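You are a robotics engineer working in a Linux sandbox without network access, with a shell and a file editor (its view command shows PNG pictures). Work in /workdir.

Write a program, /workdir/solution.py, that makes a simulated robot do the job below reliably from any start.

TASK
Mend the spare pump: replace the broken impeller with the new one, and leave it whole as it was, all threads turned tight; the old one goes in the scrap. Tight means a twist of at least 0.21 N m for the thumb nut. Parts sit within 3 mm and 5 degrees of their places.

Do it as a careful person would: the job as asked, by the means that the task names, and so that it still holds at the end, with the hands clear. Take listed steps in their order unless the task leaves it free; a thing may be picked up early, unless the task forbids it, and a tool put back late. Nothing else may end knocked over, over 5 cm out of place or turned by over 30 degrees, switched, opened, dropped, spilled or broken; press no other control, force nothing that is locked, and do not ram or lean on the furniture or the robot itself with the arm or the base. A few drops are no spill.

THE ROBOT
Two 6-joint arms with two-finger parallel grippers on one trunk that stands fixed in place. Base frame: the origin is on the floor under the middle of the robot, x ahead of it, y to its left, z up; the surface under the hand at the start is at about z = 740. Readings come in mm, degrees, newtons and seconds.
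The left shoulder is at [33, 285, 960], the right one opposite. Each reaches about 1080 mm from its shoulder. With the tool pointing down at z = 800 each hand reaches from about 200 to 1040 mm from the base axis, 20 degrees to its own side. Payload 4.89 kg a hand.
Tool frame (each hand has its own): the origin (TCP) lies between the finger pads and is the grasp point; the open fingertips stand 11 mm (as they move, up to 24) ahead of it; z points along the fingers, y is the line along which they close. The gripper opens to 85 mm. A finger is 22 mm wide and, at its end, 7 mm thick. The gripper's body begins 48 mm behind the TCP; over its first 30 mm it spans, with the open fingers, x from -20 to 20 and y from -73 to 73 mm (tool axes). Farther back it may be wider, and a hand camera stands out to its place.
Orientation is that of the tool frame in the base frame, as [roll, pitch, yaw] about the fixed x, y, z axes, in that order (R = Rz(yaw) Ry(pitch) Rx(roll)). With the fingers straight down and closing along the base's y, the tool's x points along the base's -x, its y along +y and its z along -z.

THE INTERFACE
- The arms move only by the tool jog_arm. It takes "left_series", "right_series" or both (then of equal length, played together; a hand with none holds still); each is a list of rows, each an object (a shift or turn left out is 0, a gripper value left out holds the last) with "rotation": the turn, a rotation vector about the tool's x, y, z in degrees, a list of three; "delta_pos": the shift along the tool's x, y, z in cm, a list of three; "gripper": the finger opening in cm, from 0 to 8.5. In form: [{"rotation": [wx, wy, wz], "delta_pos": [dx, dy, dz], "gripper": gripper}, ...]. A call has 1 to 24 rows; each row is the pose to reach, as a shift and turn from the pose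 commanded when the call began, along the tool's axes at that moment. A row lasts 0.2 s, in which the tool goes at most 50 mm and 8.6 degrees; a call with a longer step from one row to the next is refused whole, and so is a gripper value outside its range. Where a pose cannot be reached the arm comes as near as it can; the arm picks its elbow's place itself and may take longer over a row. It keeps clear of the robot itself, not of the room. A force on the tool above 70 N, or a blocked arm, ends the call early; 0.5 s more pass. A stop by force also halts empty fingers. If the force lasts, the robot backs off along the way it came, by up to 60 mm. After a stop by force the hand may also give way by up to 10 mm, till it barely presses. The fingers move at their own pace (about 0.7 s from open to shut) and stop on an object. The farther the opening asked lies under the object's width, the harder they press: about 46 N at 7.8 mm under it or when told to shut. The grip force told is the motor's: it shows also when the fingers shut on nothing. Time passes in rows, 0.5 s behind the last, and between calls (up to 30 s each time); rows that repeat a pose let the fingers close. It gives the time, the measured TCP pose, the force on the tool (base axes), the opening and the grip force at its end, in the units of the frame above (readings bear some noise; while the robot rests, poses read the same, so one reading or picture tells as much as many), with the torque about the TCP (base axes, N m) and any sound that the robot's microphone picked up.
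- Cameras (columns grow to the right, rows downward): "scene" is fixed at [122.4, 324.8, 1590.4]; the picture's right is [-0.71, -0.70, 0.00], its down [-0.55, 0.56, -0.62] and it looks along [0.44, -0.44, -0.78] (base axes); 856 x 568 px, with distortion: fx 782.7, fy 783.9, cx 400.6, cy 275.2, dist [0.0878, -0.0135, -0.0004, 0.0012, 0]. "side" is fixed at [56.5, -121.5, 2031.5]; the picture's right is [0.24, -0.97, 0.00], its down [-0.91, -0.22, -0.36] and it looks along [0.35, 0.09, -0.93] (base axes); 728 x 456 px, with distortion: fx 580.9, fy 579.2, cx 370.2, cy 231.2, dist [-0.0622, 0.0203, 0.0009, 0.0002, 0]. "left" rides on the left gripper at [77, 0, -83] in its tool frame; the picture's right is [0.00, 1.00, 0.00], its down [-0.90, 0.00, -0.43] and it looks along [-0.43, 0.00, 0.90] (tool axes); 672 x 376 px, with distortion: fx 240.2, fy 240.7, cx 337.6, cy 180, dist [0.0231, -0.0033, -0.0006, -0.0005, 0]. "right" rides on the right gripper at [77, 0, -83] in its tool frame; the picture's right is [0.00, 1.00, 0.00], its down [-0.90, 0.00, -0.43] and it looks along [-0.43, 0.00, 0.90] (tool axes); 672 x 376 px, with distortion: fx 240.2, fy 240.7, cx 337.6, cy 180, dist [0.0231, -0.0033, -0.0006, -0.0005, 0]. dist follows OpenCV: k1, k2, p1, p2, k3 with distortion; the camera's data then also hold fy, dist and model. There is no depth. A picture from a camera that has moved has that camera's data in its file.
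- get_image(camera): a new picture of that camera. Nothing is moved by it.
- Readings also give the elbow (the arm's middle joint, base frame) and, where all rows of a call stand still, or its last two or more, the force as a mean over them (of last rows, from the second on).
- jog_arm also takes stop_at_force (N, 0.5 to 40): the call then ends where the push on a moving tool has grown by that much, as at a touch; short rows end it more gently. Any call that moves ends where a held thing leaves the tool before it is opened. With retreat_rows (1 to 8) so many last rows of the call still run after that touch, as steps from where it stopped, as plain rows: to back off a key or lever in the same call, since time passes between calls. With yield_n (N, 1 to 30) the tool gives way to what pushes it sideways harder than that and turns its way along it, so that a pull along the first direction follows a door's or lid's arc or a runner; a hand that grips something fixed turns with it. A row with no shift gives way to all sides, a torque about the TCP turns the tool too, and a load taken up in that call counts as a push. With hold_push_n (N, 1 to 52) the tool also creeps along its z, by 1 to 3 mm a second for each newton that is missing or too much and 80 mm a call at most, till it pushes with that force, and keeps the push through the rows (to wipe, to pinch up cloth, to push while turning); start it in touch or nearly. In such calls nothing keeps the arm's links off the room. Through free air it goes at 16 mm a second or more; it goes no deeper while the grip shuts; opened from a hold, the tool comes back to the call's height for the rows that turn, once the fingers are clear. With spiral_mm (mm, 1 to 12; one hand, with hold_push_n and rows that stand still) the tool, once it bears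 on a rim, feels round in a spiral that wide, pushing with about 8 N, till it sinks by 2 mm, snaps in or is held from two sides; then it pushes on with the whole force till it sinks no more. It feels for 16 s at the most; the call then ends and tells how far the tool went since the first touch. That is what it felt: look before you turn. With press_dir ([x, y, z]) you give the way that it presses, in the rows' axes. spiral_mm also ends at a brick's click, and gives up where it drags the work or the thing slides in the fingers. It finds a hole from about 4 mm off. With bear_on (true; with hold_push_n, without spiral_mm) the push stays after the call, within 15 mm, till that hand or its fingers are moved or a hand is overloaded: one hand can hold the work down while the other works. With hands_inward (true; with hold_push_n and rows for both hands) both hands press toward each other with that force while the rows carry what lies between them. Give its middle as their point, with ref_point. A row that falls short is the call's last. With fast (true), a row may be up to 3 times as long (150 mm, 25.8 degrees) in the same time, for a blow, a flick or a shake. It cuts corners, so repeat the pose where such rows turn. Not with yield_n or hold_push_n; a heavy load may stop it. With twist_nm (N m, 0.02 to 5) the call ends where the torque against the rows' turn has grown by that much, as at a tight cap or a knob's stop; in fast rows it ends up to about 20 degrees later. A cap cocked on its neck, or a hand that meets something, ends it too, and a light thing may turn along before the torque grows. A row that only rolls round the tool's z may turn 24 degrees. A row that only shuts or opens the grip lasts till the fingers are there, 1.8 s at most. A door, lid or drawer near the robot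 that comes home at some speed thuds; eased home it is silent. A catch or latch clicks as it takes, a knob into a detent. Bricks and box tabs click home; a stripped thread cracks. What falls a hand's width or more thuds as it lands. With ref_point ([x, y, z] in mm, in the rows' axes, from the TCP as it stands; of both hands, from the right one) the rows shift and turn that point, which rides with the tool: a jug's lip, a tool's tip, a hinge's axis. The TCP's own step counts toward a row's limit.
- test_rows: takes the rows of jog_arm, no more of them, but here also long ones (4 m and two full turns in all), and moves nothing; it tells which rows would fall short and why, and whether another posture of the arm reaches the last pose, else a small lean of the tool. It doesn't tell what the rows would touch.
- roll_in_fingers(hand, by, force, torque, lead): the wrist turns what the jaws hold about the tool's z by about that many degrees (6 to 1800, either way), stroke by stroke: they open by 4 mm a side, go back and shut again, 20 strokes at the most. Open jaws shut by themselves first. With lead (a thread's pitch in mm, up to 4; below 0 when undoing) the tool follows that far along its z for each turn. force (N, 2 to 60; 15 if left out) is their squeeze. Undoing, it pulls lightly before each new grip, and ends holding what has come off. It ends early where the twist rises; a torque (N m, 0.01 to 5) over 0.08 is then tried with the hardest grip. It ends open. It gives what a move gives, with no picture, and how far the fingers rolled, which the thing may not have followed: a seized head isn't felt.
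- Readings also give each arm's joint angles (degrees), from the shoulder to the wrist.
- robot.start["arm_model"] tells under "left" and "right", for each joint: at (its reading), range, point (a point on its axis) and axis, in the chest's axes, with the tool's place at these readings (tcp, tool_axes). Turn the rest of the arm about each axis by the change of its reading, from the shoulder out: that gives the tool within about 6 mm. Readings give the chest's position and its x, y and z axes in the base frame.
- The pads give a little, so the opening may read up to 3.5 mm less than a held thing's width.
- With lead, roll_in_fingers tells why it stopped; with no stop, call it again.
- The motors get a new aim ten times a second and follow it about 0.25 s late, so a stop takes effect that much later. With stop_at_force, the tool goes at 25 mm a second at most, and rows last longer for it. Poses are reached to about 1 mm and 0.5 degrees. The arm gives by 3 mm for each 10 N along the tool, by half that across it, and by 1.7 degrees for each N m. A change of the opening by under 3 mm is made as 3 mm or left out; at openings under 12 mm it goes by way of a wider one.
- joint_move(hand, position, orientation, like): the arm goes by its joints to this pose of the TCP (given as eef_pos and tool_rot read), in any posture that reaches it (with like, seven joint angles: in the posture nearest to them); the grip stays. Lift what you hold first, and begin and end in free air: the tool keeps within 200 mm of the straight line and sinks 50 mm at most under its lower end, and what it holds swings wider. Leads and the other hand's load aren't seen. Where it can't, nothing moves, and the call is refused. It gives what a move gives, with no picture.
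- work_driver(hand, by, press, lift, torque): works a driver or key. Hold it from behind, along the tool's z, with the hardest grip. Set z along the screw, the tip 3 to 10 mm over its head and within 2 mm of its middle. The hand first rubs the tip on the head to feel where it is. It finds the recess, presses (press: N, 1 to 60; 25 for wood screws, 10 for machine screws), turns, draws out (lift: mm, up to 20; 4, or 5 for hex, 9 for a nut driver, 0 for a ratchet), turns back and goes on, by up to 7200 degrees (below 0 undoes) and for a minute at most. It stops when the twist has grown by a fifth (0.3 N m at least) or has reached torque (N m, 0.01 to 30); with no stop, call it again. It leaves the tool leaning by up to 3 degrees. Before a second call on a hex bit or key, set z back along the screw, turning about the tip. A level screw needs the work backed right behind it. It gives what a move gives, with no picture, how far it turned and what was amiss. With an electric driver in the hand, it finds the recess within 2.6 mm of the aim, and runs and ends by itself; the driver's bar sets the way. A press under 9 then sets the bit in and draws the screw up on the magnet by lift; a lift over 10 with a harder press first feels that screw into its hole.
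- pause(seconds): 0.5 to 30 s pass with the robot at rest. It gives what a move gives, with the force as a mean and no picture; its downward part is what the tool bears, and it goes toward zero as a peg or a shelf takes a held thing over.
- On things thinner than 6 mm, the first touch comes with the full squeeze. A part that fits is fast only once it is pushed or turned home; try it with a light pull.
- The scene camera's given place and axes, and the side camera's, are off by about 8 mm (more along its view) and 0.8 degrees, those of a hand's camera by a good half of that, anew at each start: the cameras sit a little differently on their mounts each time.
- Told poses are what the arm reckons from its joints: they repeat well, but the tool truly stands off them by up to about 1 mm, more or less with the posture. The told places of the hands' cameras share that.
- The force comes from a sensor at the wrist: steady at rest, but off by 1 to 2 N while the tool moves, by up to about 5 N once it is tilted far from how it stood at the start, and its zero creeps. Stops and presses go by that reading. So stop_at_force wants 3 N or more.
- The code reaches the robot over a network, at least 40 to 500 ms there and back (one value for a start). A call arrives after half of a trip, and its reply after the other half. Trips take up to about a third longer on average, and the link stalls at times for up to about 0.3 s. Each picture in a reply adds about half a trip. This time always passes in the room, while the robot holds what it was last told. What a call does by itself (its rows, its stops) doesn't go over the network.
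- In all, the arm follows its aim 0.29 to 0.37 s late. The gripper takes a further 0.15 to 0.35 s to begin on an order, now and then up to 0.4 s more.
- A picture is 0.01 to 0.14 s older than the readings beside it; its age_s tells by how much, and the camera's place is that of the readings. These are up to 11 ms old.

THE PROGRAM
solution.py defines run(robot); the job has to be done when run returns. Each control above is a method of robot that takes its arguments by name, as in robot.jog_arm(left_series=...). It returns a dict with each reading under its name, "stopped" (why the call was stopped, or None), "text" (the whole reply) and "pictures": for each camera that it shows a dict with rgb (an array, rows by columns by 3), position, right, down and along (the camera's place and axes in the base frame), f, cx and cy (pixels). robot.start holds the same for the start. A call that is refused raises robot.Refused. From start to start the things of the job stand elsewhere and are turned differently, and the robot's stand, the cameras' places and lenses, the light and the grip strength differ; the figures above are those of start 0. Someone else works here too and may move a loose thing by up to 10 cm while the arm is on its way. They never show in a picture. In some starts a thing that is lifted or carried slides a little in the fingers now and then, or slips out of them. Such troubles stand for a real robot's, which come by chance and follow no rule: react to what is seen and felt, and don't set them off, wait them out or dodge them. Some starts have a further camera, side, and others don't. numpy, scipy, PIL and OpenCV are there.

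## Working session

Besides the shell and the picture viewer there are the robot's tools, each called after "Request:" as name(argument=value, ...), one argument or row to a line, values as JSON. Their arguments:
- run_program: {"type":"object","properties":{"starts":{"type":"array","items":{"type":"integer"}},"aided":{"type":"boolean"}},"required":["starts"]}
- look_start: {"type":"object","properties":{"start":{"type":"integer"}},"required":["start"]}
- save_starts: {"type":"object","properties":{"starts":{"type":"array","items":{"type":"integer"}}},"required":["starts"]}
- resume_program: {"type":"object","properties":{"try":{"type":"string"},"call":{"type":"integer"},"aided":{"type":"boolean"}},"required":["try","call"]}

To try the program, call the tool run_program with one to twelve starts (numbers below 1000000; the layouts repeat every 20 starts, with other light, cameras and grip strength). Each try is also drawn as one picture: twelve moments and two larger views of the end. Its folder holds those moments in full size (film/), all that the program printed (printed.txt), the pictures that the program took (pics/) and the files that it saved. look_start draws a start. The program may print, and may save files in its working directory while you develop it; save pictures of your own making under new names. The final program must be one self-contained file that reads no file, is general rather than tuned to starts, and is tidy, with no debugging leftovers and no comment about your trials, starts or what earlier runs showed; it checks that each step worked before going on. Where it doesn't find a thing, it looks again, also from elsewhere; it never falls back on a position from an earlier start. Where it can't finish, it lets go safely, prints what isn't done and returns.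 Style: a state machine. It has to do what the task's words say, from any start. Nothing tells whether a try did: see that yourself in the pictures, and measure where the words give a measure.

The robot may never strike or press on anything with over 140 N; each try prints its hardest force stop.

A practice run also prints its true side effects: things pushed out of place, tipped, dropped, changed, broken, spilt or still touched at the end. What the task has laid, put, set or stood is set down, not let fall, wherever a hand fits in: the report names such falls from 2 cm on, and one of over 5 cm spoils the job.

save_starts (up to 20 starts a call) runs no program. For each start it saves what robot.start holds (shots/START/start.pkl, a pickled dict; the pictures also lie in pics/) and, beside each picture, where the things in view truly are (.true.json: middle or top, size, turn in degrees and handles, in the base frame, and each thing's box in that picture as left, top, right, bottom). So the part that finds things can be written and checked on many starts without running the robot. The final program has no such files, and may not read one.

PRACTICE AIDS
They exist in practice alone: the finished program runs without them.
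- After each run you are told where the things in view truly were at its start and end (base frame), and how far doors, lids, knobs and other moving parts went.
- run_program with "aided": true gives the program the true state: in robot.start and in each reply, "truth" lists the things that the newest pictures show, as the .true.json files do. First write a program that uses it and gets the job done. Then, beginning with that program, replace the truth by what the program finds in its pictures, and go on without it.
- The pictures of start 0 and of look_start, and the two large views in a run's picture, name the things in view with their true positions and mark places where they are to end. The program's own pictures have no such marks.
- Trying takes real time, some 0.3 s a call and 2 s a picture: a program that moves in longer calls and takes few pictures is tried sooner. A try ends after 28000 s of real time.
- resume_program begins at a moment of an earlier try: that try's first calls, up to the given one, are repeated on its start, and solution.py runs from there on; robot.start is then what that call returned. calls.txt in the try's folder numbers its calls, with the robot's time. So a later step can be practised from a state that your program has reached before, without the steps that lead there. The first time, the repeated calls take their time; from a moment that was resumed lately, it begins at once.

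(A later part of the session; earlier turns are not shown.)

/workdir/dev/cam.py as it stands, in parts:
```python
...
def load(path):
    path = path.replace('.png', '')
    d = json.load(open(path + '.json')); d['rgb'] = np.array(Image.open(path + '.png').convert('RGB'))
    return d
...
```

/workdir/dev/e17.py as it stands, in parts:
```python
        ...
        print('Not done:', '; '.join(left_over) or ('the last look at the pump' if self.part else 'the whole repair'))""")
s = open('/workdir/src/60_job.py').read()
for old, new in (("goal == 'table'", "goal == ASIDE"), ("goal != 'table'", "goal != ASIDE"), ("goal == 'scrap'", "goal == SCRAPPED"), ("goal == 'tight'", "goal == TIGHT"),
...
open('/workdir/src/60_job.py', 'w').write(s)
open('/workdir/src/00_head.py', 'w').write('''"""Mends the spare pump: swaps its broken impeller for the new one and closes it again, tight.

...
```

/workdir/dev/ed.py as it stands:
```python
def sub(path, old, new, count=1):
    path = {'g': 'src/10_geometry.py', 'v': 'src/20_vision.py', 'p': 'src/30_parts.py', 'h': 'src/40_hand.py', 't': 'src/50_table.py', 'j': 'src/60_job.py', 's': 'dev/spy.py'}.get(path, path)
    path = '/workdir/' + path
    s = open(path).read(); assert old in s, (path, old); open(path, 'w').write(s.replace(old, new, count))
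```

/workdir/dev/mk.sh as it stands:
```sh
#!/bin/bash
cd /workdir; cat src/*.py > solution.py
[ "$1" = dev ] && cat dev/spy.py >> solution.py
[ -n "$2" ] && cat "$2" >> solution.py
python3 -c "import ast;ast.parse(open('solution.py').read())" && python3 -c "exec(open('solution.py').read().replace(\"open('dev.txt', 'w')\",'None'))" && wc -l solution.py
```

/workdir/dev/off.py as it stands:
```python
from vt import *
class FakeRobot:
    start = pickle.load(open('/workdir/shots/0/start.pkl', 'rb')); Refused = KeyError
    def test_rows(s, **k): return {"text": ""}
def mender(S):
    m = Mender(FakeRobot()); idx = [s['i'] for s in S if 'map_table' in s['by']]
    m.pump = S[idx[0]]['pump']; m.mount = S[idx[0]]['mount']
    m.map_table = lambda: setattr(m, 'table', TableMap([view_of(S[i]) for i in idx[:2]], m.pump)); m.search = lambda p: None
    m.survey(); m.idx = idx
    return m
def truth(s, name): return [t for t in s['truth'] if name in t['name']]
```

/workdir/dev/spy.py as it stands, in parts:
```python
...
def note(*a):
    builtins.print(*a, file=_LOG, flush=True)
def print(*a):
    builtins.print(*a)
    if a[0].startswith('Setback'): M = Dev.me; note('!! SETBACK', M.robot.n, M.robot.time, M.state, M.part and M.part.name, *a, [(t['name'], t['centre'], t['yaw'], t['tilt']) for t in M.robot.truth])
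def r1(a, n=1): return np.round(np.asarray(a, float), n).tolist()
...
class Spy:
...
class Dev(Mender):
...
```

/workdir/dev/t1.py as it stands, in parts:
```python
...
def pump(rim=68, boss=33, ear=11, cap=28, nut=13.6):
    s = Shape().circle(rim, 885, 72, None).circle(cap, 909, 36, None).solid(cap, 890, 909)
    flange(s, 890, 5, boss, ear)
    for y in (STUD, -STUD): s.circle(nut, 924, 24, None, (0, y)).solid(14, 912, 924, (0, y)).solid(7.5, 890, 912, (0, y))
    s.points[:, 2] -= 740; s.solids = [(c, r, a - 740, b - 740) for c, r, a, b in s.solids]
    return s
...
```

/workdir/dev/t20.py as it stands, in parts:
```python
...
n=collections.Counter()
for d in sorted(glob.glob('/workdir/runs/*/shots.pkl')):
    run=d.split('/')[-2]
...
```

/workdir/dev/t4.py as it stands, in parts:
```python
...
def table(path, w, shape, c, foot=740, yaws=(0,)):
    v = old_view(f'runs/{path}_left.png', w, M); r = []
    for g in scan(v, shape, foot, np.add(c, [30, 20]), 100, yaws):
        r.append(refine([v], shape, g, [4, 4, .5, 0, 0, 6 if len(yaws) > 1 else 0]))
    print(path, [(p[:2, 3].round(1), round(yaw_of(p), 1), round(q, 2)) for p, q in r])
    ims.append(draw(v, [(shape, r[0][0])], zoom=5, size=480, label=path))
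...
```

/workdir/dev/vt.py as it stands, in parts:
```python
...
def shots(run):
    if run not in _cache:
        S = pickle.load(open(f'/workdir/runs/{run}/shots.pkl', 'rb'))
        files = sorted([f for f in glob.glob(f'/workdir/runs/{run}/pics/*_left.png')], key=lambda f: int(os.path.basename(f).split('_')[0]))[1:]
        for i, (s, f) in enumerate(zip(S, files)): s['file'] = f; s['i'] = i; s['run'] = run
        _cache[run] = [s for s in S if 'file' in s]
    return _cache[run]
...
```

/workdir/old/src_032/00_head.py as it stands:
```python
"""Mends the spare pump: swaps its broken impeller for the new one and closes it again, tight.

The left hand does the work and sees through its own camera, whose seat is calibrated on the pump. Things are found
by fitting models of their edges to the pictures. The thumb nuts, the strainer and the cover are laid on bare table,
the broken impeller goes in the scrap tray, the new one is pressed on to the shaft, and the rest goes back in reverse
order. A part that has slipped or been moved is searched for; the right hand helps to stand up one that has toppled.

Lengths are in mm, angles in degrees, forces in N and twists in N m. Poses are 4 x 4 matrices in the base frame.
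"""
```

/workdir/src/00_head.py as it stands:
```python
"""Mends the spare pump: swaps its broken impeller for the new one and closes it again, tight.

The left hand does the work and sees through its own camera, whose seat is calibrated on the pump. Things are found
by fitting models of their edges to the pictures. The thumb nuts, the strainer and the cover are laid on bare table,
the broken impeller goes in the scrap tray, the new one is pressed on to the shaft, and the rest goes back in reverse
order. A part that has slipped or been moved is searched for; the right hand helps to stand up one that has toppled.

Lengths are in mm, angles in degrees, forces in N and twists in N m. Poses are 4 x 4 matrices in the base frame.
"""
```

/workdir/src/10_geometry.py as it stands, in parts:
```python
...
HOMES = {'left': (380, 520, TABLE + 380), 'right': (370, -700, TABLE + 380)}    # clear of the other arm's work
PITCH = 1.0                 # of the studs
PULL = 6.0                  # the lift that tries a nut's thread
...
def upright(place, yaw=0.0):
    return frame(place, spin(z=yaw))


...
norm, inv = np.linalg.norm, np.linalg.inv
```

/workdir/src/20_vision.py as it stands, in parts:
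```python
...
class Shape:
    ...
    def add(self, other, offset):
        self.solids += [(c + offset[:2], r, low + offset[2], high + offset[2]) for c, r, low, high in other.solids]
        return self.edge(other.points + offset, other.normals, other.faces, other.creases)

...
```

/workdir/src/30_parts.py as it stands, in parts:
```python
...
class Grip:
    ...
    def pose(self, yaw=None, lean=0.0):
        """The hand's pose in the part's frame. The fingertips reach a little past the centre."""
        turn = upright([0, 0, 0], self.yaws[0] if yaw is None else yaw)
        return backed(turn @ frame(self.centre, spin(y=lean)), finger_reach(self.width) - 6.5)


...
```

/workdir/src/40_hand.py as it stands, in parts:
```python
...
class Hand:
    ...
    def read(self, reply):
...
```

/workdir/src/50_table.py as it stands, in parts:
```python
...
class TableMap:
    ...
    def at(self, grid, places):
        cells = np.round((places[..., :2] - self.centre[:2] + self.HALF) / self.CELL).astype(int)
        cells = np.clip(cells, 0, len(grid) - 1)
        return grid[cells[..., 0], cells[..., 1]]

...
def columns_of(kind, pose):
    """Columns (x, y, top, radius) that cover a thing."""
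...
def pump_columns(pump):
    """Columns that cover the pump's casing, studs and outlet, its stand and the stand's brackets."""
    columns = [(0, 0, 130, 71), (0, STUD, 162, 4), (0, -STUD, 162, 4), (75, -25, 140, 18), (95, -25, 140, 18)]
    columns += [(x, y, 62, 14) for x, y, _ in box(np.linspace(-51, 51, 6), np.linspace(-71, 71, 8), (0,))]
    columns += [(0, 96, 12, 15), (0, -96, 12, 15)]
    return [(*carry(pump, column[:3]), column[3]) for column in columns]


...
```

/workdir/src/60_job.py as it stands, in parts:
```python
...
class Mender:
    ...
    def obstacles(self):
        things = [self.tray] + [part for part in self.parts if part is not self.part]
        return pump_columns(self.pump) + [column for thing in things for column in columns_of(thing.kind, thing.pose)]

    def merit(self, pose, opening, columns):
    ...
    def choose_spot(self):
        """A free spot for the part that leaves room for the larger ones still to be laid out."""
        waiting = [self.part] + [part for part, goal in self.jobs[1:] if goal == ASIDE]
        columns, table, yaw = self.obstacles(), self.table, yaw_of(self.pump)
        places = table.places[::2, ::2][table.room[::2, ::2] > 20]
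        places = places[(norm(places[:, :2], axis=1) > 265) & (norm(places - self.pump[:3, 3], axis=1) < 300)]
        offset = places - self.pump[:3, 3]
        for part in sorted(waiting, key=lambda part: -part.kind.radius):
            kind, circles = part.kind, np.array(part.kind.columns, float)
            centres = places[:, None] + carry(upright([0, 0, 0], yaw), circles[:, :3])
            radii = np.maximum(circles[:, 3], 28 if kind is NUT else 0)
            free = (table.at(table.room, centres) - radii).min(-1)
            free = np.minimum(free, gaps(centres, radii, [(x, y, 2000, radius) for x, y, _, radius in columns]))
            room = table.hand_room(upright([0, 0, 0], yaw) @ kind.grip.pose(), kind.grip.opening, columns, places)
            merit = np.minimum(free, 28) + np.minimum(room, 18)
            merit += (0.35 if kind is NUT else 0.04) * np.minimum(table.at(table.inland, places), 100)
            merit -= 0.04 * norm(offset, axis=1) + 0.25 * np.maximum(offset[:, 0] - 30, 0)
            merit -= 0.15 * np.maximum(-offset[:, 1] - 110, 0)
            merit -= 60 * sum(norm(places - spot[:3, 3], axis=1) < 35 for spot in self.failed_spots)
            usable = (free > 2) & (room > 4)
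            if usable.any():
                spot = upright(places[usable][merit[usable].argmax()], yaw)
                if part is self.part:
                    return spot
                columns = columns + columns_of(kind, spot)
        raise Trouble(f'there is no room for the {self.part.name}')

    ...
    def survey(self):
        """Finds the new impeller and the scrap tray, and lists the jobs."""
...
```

Request:
run_program(
  starts=[7],
  aided=true,
)

```text
start 7: the program ran to its end; ended at 30 s after 279 calls; force stops 0; side effects: none; picture: runs/035_start7/film.png
truly, at the start (base frame, mm): new impeller middle [417.0, 152.0, 754.0], turned 136.0 degrees; pump cover middle [420.0, -40.0, 890.0], turned -90.0 degrees; intake strainer middle [420.0, -40.0, 897.0], turned -90.0 degrees; thumb nut middle [420.0, 16.0, 907.0], turned -90.0 degrees; thumb nut middle [420.0, -96.0, 907.0], turned -90.0 degrees; scrap top [438.0, -224.0, 744.0], turned -169.0 degrees; leaflet middle [655.0, -141.0, 873.0], turned -90.0 degrees; red two-by-two brick middle [441.0, -349.0, 752.0], turned 91.0 degrees; black round brick middle [437.0, -404.0, 752.0], turned 87.0 degrees; black two-by-two brick middle [443.0, -455.0, 752.0], turned 92.0 degrees; yellow two-by-two brick middle [445.0, -511.0, 752.0], turned -89.0 degrees; leaflet middle [886.0, -345.0, 873.0], turned 90.0 degrees; yellow two-by-ten building plate middle [384.0, -417.0, 745.0], turned -88.0 degrees; scrap tray middle [438.0, -224.0, 752.0], turned -169.0 degrees
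truly, at the end (base frame, mm): new impeller middle [417.0, 152.0, 754.0], turned 136.0 degrees; pump cover middle [420.0, -40.0, 890.0], turned -90.0 degrees; intake strainer middle [420.0, -40.0, 897.0], turned -90.0 degrees; thumb nut middle [420.0, 16.0, 907.0], turned -90.0 degrees; thumb nut middle [420.0, -96.0, 907.0], turned -90.0 degrees; scrap top [438.0, -224.0, 744.0], turned -169.0 degrees; scrap tray middle [438.0, -224.0, 752.0], turned -169.0 degrees; leaflet middle [655.0, -141.0, 873.0], turned -90.0 degrees; grey base plate middle [351.0, -673.0, 745.0], turned 90.0 degrees; red two-by-two brick middle [441.0, -349.0, 752.0], turned 91.0 degrees; white two-by-two building plate middle [326.0, -353.0, 745.0], turned 91.0 degrees; yellow two-by-two brick middle [445.0, -511.0, 752.0], turned -89.0 degrees; leaflet middle [674.0, -735.0, 873.0], turned -90.0 degrees; green two-by-four brick middle [268.0, -368.0, 752.0], turned -89.0 degrees; white two-by-three brick middle [267.0, -493.0, 752.0], turned -87.0 degrees; blue two-by-two sloped brick middle [325.0, -469.0, 752.0], turned -89.0 degrees
place (300, -280) yaws [-180, -150, -120, -90, -60, -30, 0, 30, 60, 90, 120, 150]
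   up      n n Y n n n n n n n . n
   +x20    Y Y Y n n Y n n Y n . Y
   +y20    Y Y Y n n n Y n n n . n
   +xy30   Y Y Y Y Y Y Y Y Y Y . Y
   -x20    n n n n n n n n n n . n
place (263, -254) yaws [-180, -150, -120, -90, -60, -30, 0, 30, 60, 90, 120, 150]
   up      n n n n n n n n n n . n
   +x20    Y Y Y n n n n n n n . n
   +y20    n Y Y Y n n n n n n . n
   +xy30   Y Y Y Y n n Y Y Y Y . n
   -x20    n n n n n n n n n n . n
place (235, -260) yaws [-180, -150, -120, -90, -60, -30, 0, 30, 60, 90, 120, 150]
   up      n n n n n n n n n n . n
   +x20    n n n n n n n n n n . n
   +y20    n n n n n n n n n n . n
   +xy30   n n Y n n n n n n n . n
   -x20    n n n n n n n n n n . n
place (215, -200) yaws [-180, -150, -120, -90, -60, -30, 0, 30, 60, 90, 120, 150]
   up      n Y n n n n n Y n n . n
   +x20    n Y Y Y Y n n n n n . n
   +y20    Y Y n n n Y Y Y n n . Y
   +xy30   Y Y Y Y Y Y Y Y Y Y . Y
   -x20    n n n n n n n n n n . n
place (200, -120) yaws [-180, -150, -120, -90, -60, -30, 0, 30, 60, 90, 120, 150]
   up      Y Y n n n Y Y Y n n . Y
   +x20    Y Y n n n Y Y Y n n . Y
   +y20    Y n n n n Y Y n n n . Y
   +xy30   Y n n n n Y Y n n n . Y
   -x20    Y n n n n n Y n n n . n
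```

```bash
cd /workdir; dev/mk.sh
```

```text
1470 solution.py
```

```bash
cd /workdir/dev; python3 - <<'E'
from ed import sub
sub('src/00_head.py', '''PITCH = 1.0 ''', '''RIGHT_SHOULDER = (180, -352, 2000, 112)     # a column that the left hand must keep out of while the right is at home
PITCH = 1.0 ''')
sub('j', '''        return pump_columns(self.pump) + [column for thing in things for column in columns_of(thing.kind, thing.pose)]
''', '''        columns = [column for thing in things for column in columns_of(thing.kind, thing.pose)]
        return columns + pump_columns(self.pump) + [RIGHT_SHOULDER]
''')
sub('j', '''            merit -= 0.15 * np.maximum(-offset[:, 1] - 110, 0)
''', '''            merit -= 0.15 * np.maximum(-offset[:, 1] - 110, 0)
            merit -= 0.4 * np.maximum(280 - norm(places[:, :2] - RIGHT_SHOULDER[:2], axis=1), 0)
''')
E
cat > t25.py <<'E'
from off import *
import re
new_src = open('/workdir/src/60_job.py').read()
G = dict(globals()); exec(new_src.replace('merit -= 0.4 * np.maximum(280', 'merit -= 0.0 * np.maximum(280'), G); Old = G['Mender']
seen = set(); ims = []
for d in sorted(glob.glob('/workdir/runs/*/shots.pkl'), reverse=True):
    run = d.split('/')[-2]; k = int(run.split('start')[1]) % 20
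    if k in seen: continue
    try:
        S = shots(run); m = mender(S); s = next(s for s in S if s['part'] and s.get('parts'))
    except Exception as e: continue
    seen.add(k); out = []
    for cls in (Old, Mender):
        for p in m.parts + [m.tray]: p.pose, p.where = s['parts'][p.name]
        jobs = list(m.jobs); res = []
        for i in range(4):
            m.jobs = jobs[i:]; m.part = jobs[i][0]
            try: m.part.pose = cls.choose_spot(m); res.append(m.part.pose[:3, 3])
            except Exception as e: res.append(np.zeros(3))
        m.jobs = jobs; out.append(res)
    f = lambda r: ' '.join('(%3d,%4d d%3d in%3d)' % (p[0], p[1], norm(p[:2] - RIGHT_SHOULDER[:2]), m.table.at(m.table.inland, p)) for p in r)
    print('%2d' % k, r1(m.pump[:2, 3], 0), f(out[0]))
    if not np.allclose(out[0], out[1]): print('          -> new ', f(out[1]))
print(sorted(seen))
E
python3 t25.py
```

```text
Traceback (most recent call last):
  File "<stdin>", line 2, in <module>
  File "/workdir/dev/ed.py", line 4, in sub
    s = open(path).read(); assert old in s, (path, old); open(path, 'w').write(s.replace(old, new, count))
                                  ^^^^^^^^
AssertionError: ('/workdir/src/00_head.py', 'PITCH = 1.0 ')
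Traceback (most recent call last):
  File "/workdir/dev/t25.py", line 22, in <module>
    print('%2d' % k, r1(m.pump[:2, 3], 0), f(out[0]))
                                           ~^^^^^^^^
  File "/workdir/dev/t25.py", line 21, in <lambda>
    f = lambda r: ' '.join('(%3d,%4d d%3d in%3d)' % (p[0], p[1], norm(p[:2] - RIGHT_SHOULDER[:2]), m.table.at(m.table.inland, p)) for p in r)
                  ~~~~~~~~^^^^^^^^^^^^^^^^^^^^^^^^^^^^^^^^^^^^^^^^^^^^^^^^^^^^^^^^^^^^^^^^^^^^^^^^^^^^^^^^^^^^^^^^^^^^^^^^^^^^^^^^^^^^^^^^^^^
  File "/workdir/dev/t25.py", line 21, in <genexpr>
    f = lambda r: ' '.join('(%3d,%4d d%3d in%3d)' % (p[0], p[1], norm(p[:2] - RIGHT_SHOULDER[:2]), m.table.at(m.table.inland, p)) for p in r)
                                                                              ^^^^^^^^^^^^^^
NameError: name 'RIGHT_SHOULDER' is not defined
```

```bash
cd /workdir/dev; python3 - <<'E'
from ed import sub
sub('g', '''PITCH = 1.0 ''', '''RIGHT_SHOULDER = (180, -352, 2000, 112)     # a column that the left hand must keep out of while the right is at home
PITCH = 1.0 ''')
sub('j', '''        return pump_columns(self.pump) + [column for thing in things for column in columns_of(thing.kind, thing.pose)]
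''', '''        columns = [column for thing in things for column in columns_of(thing.kind, thing.pose)]
        return columns + pump_columns(self.pump) + [RIGHT_SHOULDER]
''')
sub('j', '''            merit -= 0.15 * np.maximum(-offset[:, 1] - 110, 0)
''', '''            merit -= 0.15 * np.maximum(-offset[:, 1] - 110, 0)
            merit -= 0.4 * np.maximum(280 - norm(places[:, :2] - RIGHT_SHOULDER[:2], axis=1), 0)
''')
E
python3 t25.py
```

```text
 7 [420.0, -40.0] (307,-168 d223 in112) (507, 127 d581 in 98) (283, -48 d321 in 88) (291, 119 d484 in 96)
          -> new  (507, 127 d581 in 98) (315,-160 d235 in120) (283, -48 d321 in 88) (291, 119 d484 in 96)
 4 [470.0, 60.0] (341, -68 d326 in 96) (533, 203 d659 in 91) (333,  51 d432 in 88) (341, 219 d594 in 96)
18 [420.0, 9.0] (308,-110 d273 in112) (460, 169 d592 in112) (284,   9 d376 in 88) (332, 185 d558 in 96)
          -> new  (460, 169 d592 in112) (308,-110 d273 in112) (284,   9 d376 in 88) (332, 185 d558 in 96)
10 [470.0, 10.0] (357,-110 d299 in112) (341,-182 d234 in 96) (333,   9 d392 in 88) (349, 177 d556 in104)
          -> new  (357,-110 d299 in112) (573, 145 d634 in 83) (333,   9 d392 in 88) (349, 177 d556 in104)
 2 [420.0, 10.0] (419, 178 d581 in104) (483, 154 d590 in128) (283,  18 d384 in 92) (291,-149 d231 in100)
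          -> new  (307,-109 d273 in116) (363,-149 d273 in172) (283,  10 d376 in 92) (475, 194 d621 in 88)
 9 [420.0, 10.0] (308,-109 d273 in112) (308,-181 d213 in112) (284,  10 d376 in 88) (332, 186 d559 in 96)
          -> new  (308,-109 d273 in112) (444, 234 d642 in 52) (284,  10 d376 in 88) (332, 186 d559 in 96)
 6 [521.0, 10.0] (552, 170 d641 in116) (432,-133 d333 in136) (384, -21 d388 in 88) (384, 146 d538 in 88)
 1 [420.0, 10.0] (307,-110 d273 in112) (459, 169 d592 in112) (283,   9 d376 in 88) (331, 185 d558 in 96)
          -> new  (459, 169 d592 in112) (307,-110 d273 in112) (283,   9 d376 in 88) (331, 185 d558 in 96)
13 [520.0, 10.0] (399,-110 d326 in104) (383,-182 d265 in 84) (383,   9 d415 in 88) (431, 185 d593 in 96)
          -> new  (399,-110 d326 in104) (391,-174 d276 in 92) (383,   9 d415 in 88) (431, 185 d593 in 96)
 8 [520.0, -90.0] (391, 117 d515 in104) (415, 189 d590 in124) (351, -98 d306 in 64) (519, 117 d579 in196)
 5 [419.0, 10.0] (307,-109 d273 in116) (307,-181 d212 in116) (283,  10 d376 in 96) (331, 186 d559 in 96)
          -> new  (307,-109 d273 in116) (243, 106 d462 in 56) (283,  10 d376 in 96) (331, 186 d559 in 96)
 3 [420.0, 10.0] (267,-110 d257 in 72) (411, 169 d571 in115) (283,   9 d376 in 88) (299, 177 d543 in104)
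          -> new  (411, 169 d571 in115) (307, -94 d287 in112) (283,   9 d376 in 88) (299, 177 d543 in104)
 0 [520.0, 10.0] (399,-109 d326 in116) (391,-181 d271 in104) (383,  10 d415 in100) (431, 186 d594 in100)
          -> new  (399,-109 d326 in116) (399,-181 d277 in112) (383,  10 d415 in100) (431, 186 d594 in100)
12 [470.0, 60.0] (341, -91 d306 in106) (541, 204 d663 in132) (333,  28 d410 in100) (421, 244 d643 in 92)
[0, 1, 2, 3, 4, 5, 6, 7, 8, 9, 10, 12, 13, 18]
```

```bash
cd /workdir/dev; sed -i 's/np.maximum(280 - norm(places/np.maximum(250 - norm(places/' ../src/60_job.py; sed -i 's/maximum(280/maximum(250/g' t25.py; python3 t25.py | grep -B1 'new'
cat > res7.py <<'E'
def run(robot):
    m = Dev(Spy(robot))
    m.pump = upright([419.9, -40.2, 741.3], -0.3); m.mount = np.array(MOUNT)
    m.right.aim = m.right.home; m.left.yaw = 0.0
    search = m.search; m.search = lambda p: None; m.survey(); m.search = search
    m.tray.pose = upright([436.8, -222.2, 741.3], 10.6)
    m.parts[4].pose, m.parts[4].where = upright([437, -222, 745.3]), 'loose'
    m.parts[5].pose, m.parts[5].where = m.parts[5].seat, 'seat'
    m.parts[0].pose, m.parts[0].where = upright([308.3, -167.5, 741.3]), 'lost'
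    m.jobs = m.jobs[-4:]; m.find_pump = m.next_job
    try: m.run()
    except Exception: note(traceback.format_exc()); builtins.print(traceback.format_exc()[-600:])
E
python3 - <<'E'
import pickle
S=pickle.load(open('/workdir/runs/034_start7/shots.pkl','rb'))
open('res7.py','a').write('MOUNT = %r\n' % S[95]['mount'].tolist())
print(S[95]['pump'])
E
cd ..; dev/mk.sh dev dev/res7.py; sed -n 458,464p runs/034_start7/calls.txt
```

```text
 7 [420.0, -40.0] (307,-168 d223 in112) (507, 127 d581 in 98) (283, -48 d321 in 88) (291, 119 d484 in 96)
          -> new  (315,-160 d235 in120) (507, 127 d581 in 98) (283, -48 d321 in 88) (291, 119 d484 in 96)
--
10 [470.0, 10.0] (357,-110 d299 in112) (341,-182 d234 in 96) (333,   9 d392 in 88) (349, 177 d556 in104)
          -> new  (357,-110 d299 in112) (349,-174 d245 in104) (333,   9 d392 in 88) (349, 177 d556 in104)
 2 [420.0, 10.0] (419, 178 d581 in104) (483, 154 d590 in128) (283,  18 d384 in 92) (291,-149 d231 in100)
          -> new  (307,-109 d273 in116) (363,-149 d273 in172) (283,  10 d376 in 92) (475, 194 d621 in 88)
 9 [420.0, 10.0] (308,-109 d273 in112) (308,-181 d213 in112) (284,  10 d376 in 88) (332, 186 d559 in 96)
          -> new  (308,-109 d273 in112) (444, 234 d642 in 52) (284,  10 d376 in 88) (332, 186 d559 in 96)
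--
 5 [419.0, 10.0] (307,-109 d273 in116) (307,-181 d212 in116) (283,  10 d376 in 96) (331, 186 d559 in 96)
          -> new  (307,-109 d273 in116) (251, -93 d268 in 60) (283,  10 d376 in 96) (331, 186 d559 in 96)
[[ 9.99983771e-01  5.69720519e-03  0.00000000e+00  4.19851828e+02]
 [-5.69720519e-03  9.99983771e-01  0.00000000e+00 -4.02090982e+01]
 [ 0.00000000e+00  0.00000000e+00  1.00000000e+00  7.41272159e+02]
 [ 0.00000000e+00  0.00000000e+00  0.00000000e+00  1.00000000e+00]]
1586 solution.py
458 919.5 s jog_arm
459 926.4 s jog_arm
460 926.5 s get_image
461 927.8 s jog_arm
462 929.2 s jog_arm
463 930.7 s jog_arm
464 931.7 s jog_arm
```

Request:
resume_program(
  try="034_start7",
  call=462,
  aided=true,
)

```text
start 7: the program ran to its end; ended at 1186 s after 136 calls; force stops 0; side effects: none; picture: runs/036_start7/film.png
truly, at the start (base frame, mm): new impeller middle [417.0, 152.0, 754.0], turned 136.0 degrees; pump cover middle [420.0, -40.0, 890.0], turned -90.0 degrees; intake strainer middle [420.0, -40.0, 897.0], turned -90.0 degrees; thumb nut middle [420.0, 16.0, 907.0], turned -90.0 degrees; thumb nut middle [420.0, -96.0, 907.0], turned -90.0 degrees; scrap top [438.0, -224.0, 744.0], turned -169.0 degrees; leaflet middle [655.0, -141.0, 873.0], turned -90.0 degrees; red two-by-two brick middle [441.0, -349.0, 752.0], turned 91.0 degrees; black round brick middle [437.0, -404.0, 752.0], turned 87.0 degrees; black two-by-two brick middle [443.0, -455.0, 752.0], turned 92.0 degrees; yellow two-by-two brick middle [445.0, -511.0, 752.0], turned -89.0 degrees; leaflet middle [886.0, -345.0, 873.0], turned 90.0 degrees; yellow two-by-ten building plate middle [384.0, -417.0, 745.0], turned -88.0 degrees; scrap tray middle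 [438.0, -224.0, 752.0], turned -169.0 degrees
truly, at the end (base frame, mm): new impeller middle [420.0, -40.0, 876.0], turned 136.0 degrees; pump cover middle [420.0, -40.0, 890.0], turned -90.0 degrees; intake strainer middle [421.0, -40.0, 897.0], turned -90.0 degrees; thumb nut middle [420.0, 16.0, 907.0], turned 82.0 degrees; thumb nut middle [420.0, -96.0, 907.0], turned -129.0 degrees; broken impeller middle [437.0, -222.0, 758.0], turned -91.0 degrees; scrap top [438.0, -224.0, 744.0], turned -169.0 degrees; leaflet middle [655.0, -141.0, 873.0], turned -90.0 degrees; scrap tray middle [438.0, -224.0, 752.0], turned -169.0 degrees; grey base plate middle [351.0, -673.0, 745.0], turned 90.0 degrees; yellow two-by-two brick middle [445.0, -511.0, 752.0], turned -89.0 degrees; leaflet middle [674.0, -735.0, 873.0], turned -90.0 degrees; red two-by-two brick middle [441.0, -349.0, 752.0], turned 91.0 degrees; white two-by-three brick middle [267.0, -493.0, 752.0], turned -87.0 degrees; white two-by-two building plate middle [326.0, -353.0, 745.0], turned 91.0 degrees; blue two-by-two sloped brick middle [325.0, -469.0, 752.0], turned -89.0 degrees
left thumb nut: fitted
The right thumb nut has borne 0.38 N m.
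right thumb nut: turned tight
The left thumb nut has borne 0.35 N m.
left thumb nut: turned tight
broken impeller: put in the scrap
The pump is mended, and the broken impeller is in the scrap.
```

```bash
cd /workdir; dev/mk.sh; r=$(ls -d runs/*_start7 | tail -1); echo $r; grep -v '^      \.' $r/dev.txt | cut -c1-200 | head -70
```

```text
1473 solution.py
runs/036_start7
5 934.4 find_pump None
5 934.4 locate left thumb nut
   sight 2 left thumb nut level 0 1.7s [0.7, 0.56, 0.46, 0.42] c[261.5, -254.3, 758.2] yaw -2.4 tilt 177.0
   examine 4 6 0.67 ('c[262.7, -253.2, 759.9] yaw -5.0 tilt 178.9', 'true', ([263.0, -254.0, 757.0], 116.0, 180))
   found left thumb nut loose c[262.7, -253.2, 758.6] yaw 84.1 tilt 178.9 true ([263.0, -254.0, 757.0], 116.0, 180)
11 941.7 approach left thumb nut
   plan 1 back lean 140 [271.0, -246.9, 781.5] yaw 39.1 tilt 39.2 room [-4.5]
   spot [-64.0, 144.0]
   confirm 7 c[263.7, -252.9, 758.3] yaw 84.1 tilt 179.2 shift [1.1, 0.5, -0.2] true ([263.0, -254.0, 757.0], 116.0, 180)
19 957.0 grasp left thumb nut
22 962.2 lift left thumb nut
23 964.0 hand_over left thumb nut
   gauge 8 True left thumb nut [-4.4, -0.3, -11.2] yaw 38.0 tilt 141.5 w 15.5 => c[474.5, -96.9, 1115.0] yaw -48.5 tilt 91.4 true ([476.0, -98.0, 1114.0], 39.0, 90)
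37 995.3 lay_down left thumb nut
   spot [-64.0, 144.0]
45 1015.6 locate left thumb nut
   sight 9 left thumb nut level 0 1.7s [0.9, 0.56, 0.41, 0.39] c[356.6, 104.8, 758.2] yaw -4.9 tilt 0.0
   found left thumb nut loose c[356.6, 104.8, 758.3] yaw -60.0 tilt 0.0 true ([357.0, 105.0, 757.0], 88.0, 0)
51 1028.3 approach left thumb nut
   plan 1 top lean 0 [356.6, 104.8, 784.9] yaw -0.0 tilt 0.0 room [18.5]
   confirm 10 c[356.9, 104.8, 758.3] yaw -60.0 tilt 0.0 shift [0.3, 0.0, 0.0] true ([357.0, 105.0, 757.0], 88.0, 0)
55 1039.0 grasp left thumb nut
58 1044.1 lift left thumb nut
59 1045.9 fit left thumb nut
   gauge 11 True left thumb nut [0.0, -0.0, -43.7] yaw -60.0 tilt 0.9 w 28.0 => c[419.8, 16.4, 933.0] yaw -60.0 tilt 0.8 true ([420.0, 17.0, 932.0], 88.0, 0)
   enter left thumb nut True rel seat [-0.3, 0.1, 5.9]
65 1055.9 screw_on left thumb nut
99 1136.6 check_seat left thumb nut
   off seat 12 0.2 ([420.0, 16.0, 907.0], 88.0, 0)
102 1140.5 tighten right thumb nut
115 1159.5 tighten left thumb nut
129 1178.4 locate broken impeller
   sight 13 scrap tray level 0 0.1s [0.99] c[436.7, -222.0, 753.5] yaw 10.6 tilt 0.0
   found scrap tray loose c[436.7, -222.0, 753.8] yaw 10.6 tilt 0.0 true ([438.0, -224.0, 752.0], -169.0, 0)
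   sight 14 broken impeller level 0 1.2s [0.83, 0.49, 0.45, 0.42] c[436.8, -221.5, 755.9] yaw -0.0 tilt 0.0
   found broken impeller loose c[436.8, -221.5, 759.8] yaw -0.0 tilt 0.0 true ([437.0, -222.0, 758.0], -91.0, 0)
134 1182.8 finish broken impeller
```

```bash
cd /workdir/dev; sed -i 's/np.maximum(250 - norm(places/np.maximum(230 - norm(places/' ../src/60_job.py; sed -i 's/maximum(250/maximum(230/g' t25.py; python3 t25.py | grep -B1 'new'; cd ..; dev/mk.sh; diff old/final_032.py solution.py; awk 'length>120' solution.py; python3 -m pyflakes solution.py 2>&1 | head; grep -nE 'open\(|pickle|truth' solution.py
```

```text
 9 [420.0, 10.0] (308,-109 d273 in112) (308,-181 d213 in112) (284,  10 d376 in 88) (332, 186 d559 in 96)
          -> new  (308,-109 d273 in112) (316,-181 d217 in120) (284,  10 d376 in 88) (332, 186 d559 in 96)
--
 5 [419.0, 10.0] (307,-109 d273 in116) (307,-181 d212 in116) (283,  10 d376 in 96) (331, 186 d559 in 96)
          -> new  (307,-109 d273 in116) (315,-173 d223 in124) (283,  10 d376 in 96) (331, 186 d559 in 96)
1473 solution.py
21a22
> RIGHT_SHOULDER = (180, -352, 2000, 112)     # a column that the left hand must keep out of while the right is at home
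502a504
> LEDGES = (62, IMPELLER.seat, COVER.seat, STRAINER.seat, 166)    # heights at which a part can lie on stand or pump
528a531,543
> def by_place(view, kind, fits):
>     """Groups the fits that explain the same spot of the picture. The best come first."""
>     groups = []
>     for fit in sorted(fits, key=lambda fit: -fit[1]):
>         spot = view.project(carry(fit[0], [0, 0, kind.height / 2]))
>         group = next((group for place, group in groups if norm(place - spot) < 12), None)
>         if group is None:
>             groups.append((spot, [fit]))
>         else:
>             group.append(fit)
>     return [group for _, group in groups]
> 
> 
901,903c916,926
<     def examine(self, part, view, pose):
<         """Takes two more pictures of a doubtful sighting, and fits its pose to all three."""
<         kind, (x, y) = part.kind, pose[:2, 3] - self.pump[:2, 3]
---
>     def sunk(self, part, pose):
>         """Whether the part at this pose would reach into the table, the casing's floor or the cover."""
>         covered = any(other.kind is COVER and other.where == 'seat' for other in self.parts if other is not part)
>         points = carry(inv(self.pump) @ pose, part.kind.shape.points)
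>         radii = norm(points[:, :2], axis=1)
>         floor = np.where((radii > 22) & (radii < 55), COVER.seat + 5 if covered else IMPELLER.seat, 0)
>         return np.any(points[:, 2] < floor - 5)
> 
>     def examine(self, part, view, poses):
>         """Takes two more pictures of a doubtful sighting, and picks the one of its poses that fits all three best."""
>         kind, (x, y), fits = part.kind, poses[0][:2, 3] - self.pump[:2, 3], []
905,910c928,933
<         views = [self.masked(part, view, kind.lowest(pose)) for view in views]
<         views = [view for view in views if Match(view, kind.shape, pose, 2).share > 0.4]
<         if len(views) < 2:
<             return pose, 0.0
<         return best_of((pose, quality * part.odds(pose) * (kind.lowest(pose) > self.pump[2, 3] - 5))
<                        for pose, quality in triangulate(views, kind.shape, pose))
---
>         for pose in poses:
>             useful = [self.masked(part, view, kind.lowest(pose)) for view in views]
>             useful = [view for view in useful if Match(view, kind.shape, pose, 2).share > 0.4]
>             if len(useful) > 1:
>                 fits += triangulate(useful, kind.shape, pose)
>         return best_of((pose, quality * part.odds(pose)) for pose, quality in fits if not self.sunk(part, pose))
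921,927c944,946
<                 found += [fit for level in (62, 124, 146, 166)
<                           for fit in self.sightings(part, view, self.pump[:2, 3], 85, level)]
<             found.sort(key=lambda fit: -fit[1])
<             tried = []
<             for pose, quality in found:
<                 if any(fit[1] > SURE for fit in fits) or len(tried) == 3:
<                     break
---
>                 found += [fit for level in LEDGES for fit in self.sightings(part, view, self.pump[:2, 3], 85, level)]
>             for rivals in by_place(view, kind, found)[:3]:
>                 pose, quality = rivals[0]
929,932c948,951
<                 if all(apart(pose, other) > 10 or pose[:3, 2] @ other[:3, 2] < 0.8 for other in tried):
<                     tried.append(pose)
<                     fits.append((pose, quality) if plain else self.examine(part, view, pose))
<             if any(fit[1] > SURE for fit in fits):
---
>                 fits.append(rivals[0] if plain else self.examine(part, view, [pose for pose, _ in rivals[:6]]))
>                 if fits[-1][1] > SURE:
>                     break
>             if best_of(fits)[1] > SURE:
991c1010,1011
<         return pump_columns(self.pump) + [column for thing in things for column in columns_of(thing.kind, thing.pose)]
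---
>         columns = [column for thing in things for column in columns_of(thing.kind, thing.pose)]
>         return columns + pump_columns(self.pump) + [RIGHT_SHOULDER]
1043a1064
>             merit -= 0.4 * np.maximum(230 - norm(places[:, :2] - RIGHT_SHOULDER[:2], axis=1), 0)
python3.13: No module named pyflakes
```

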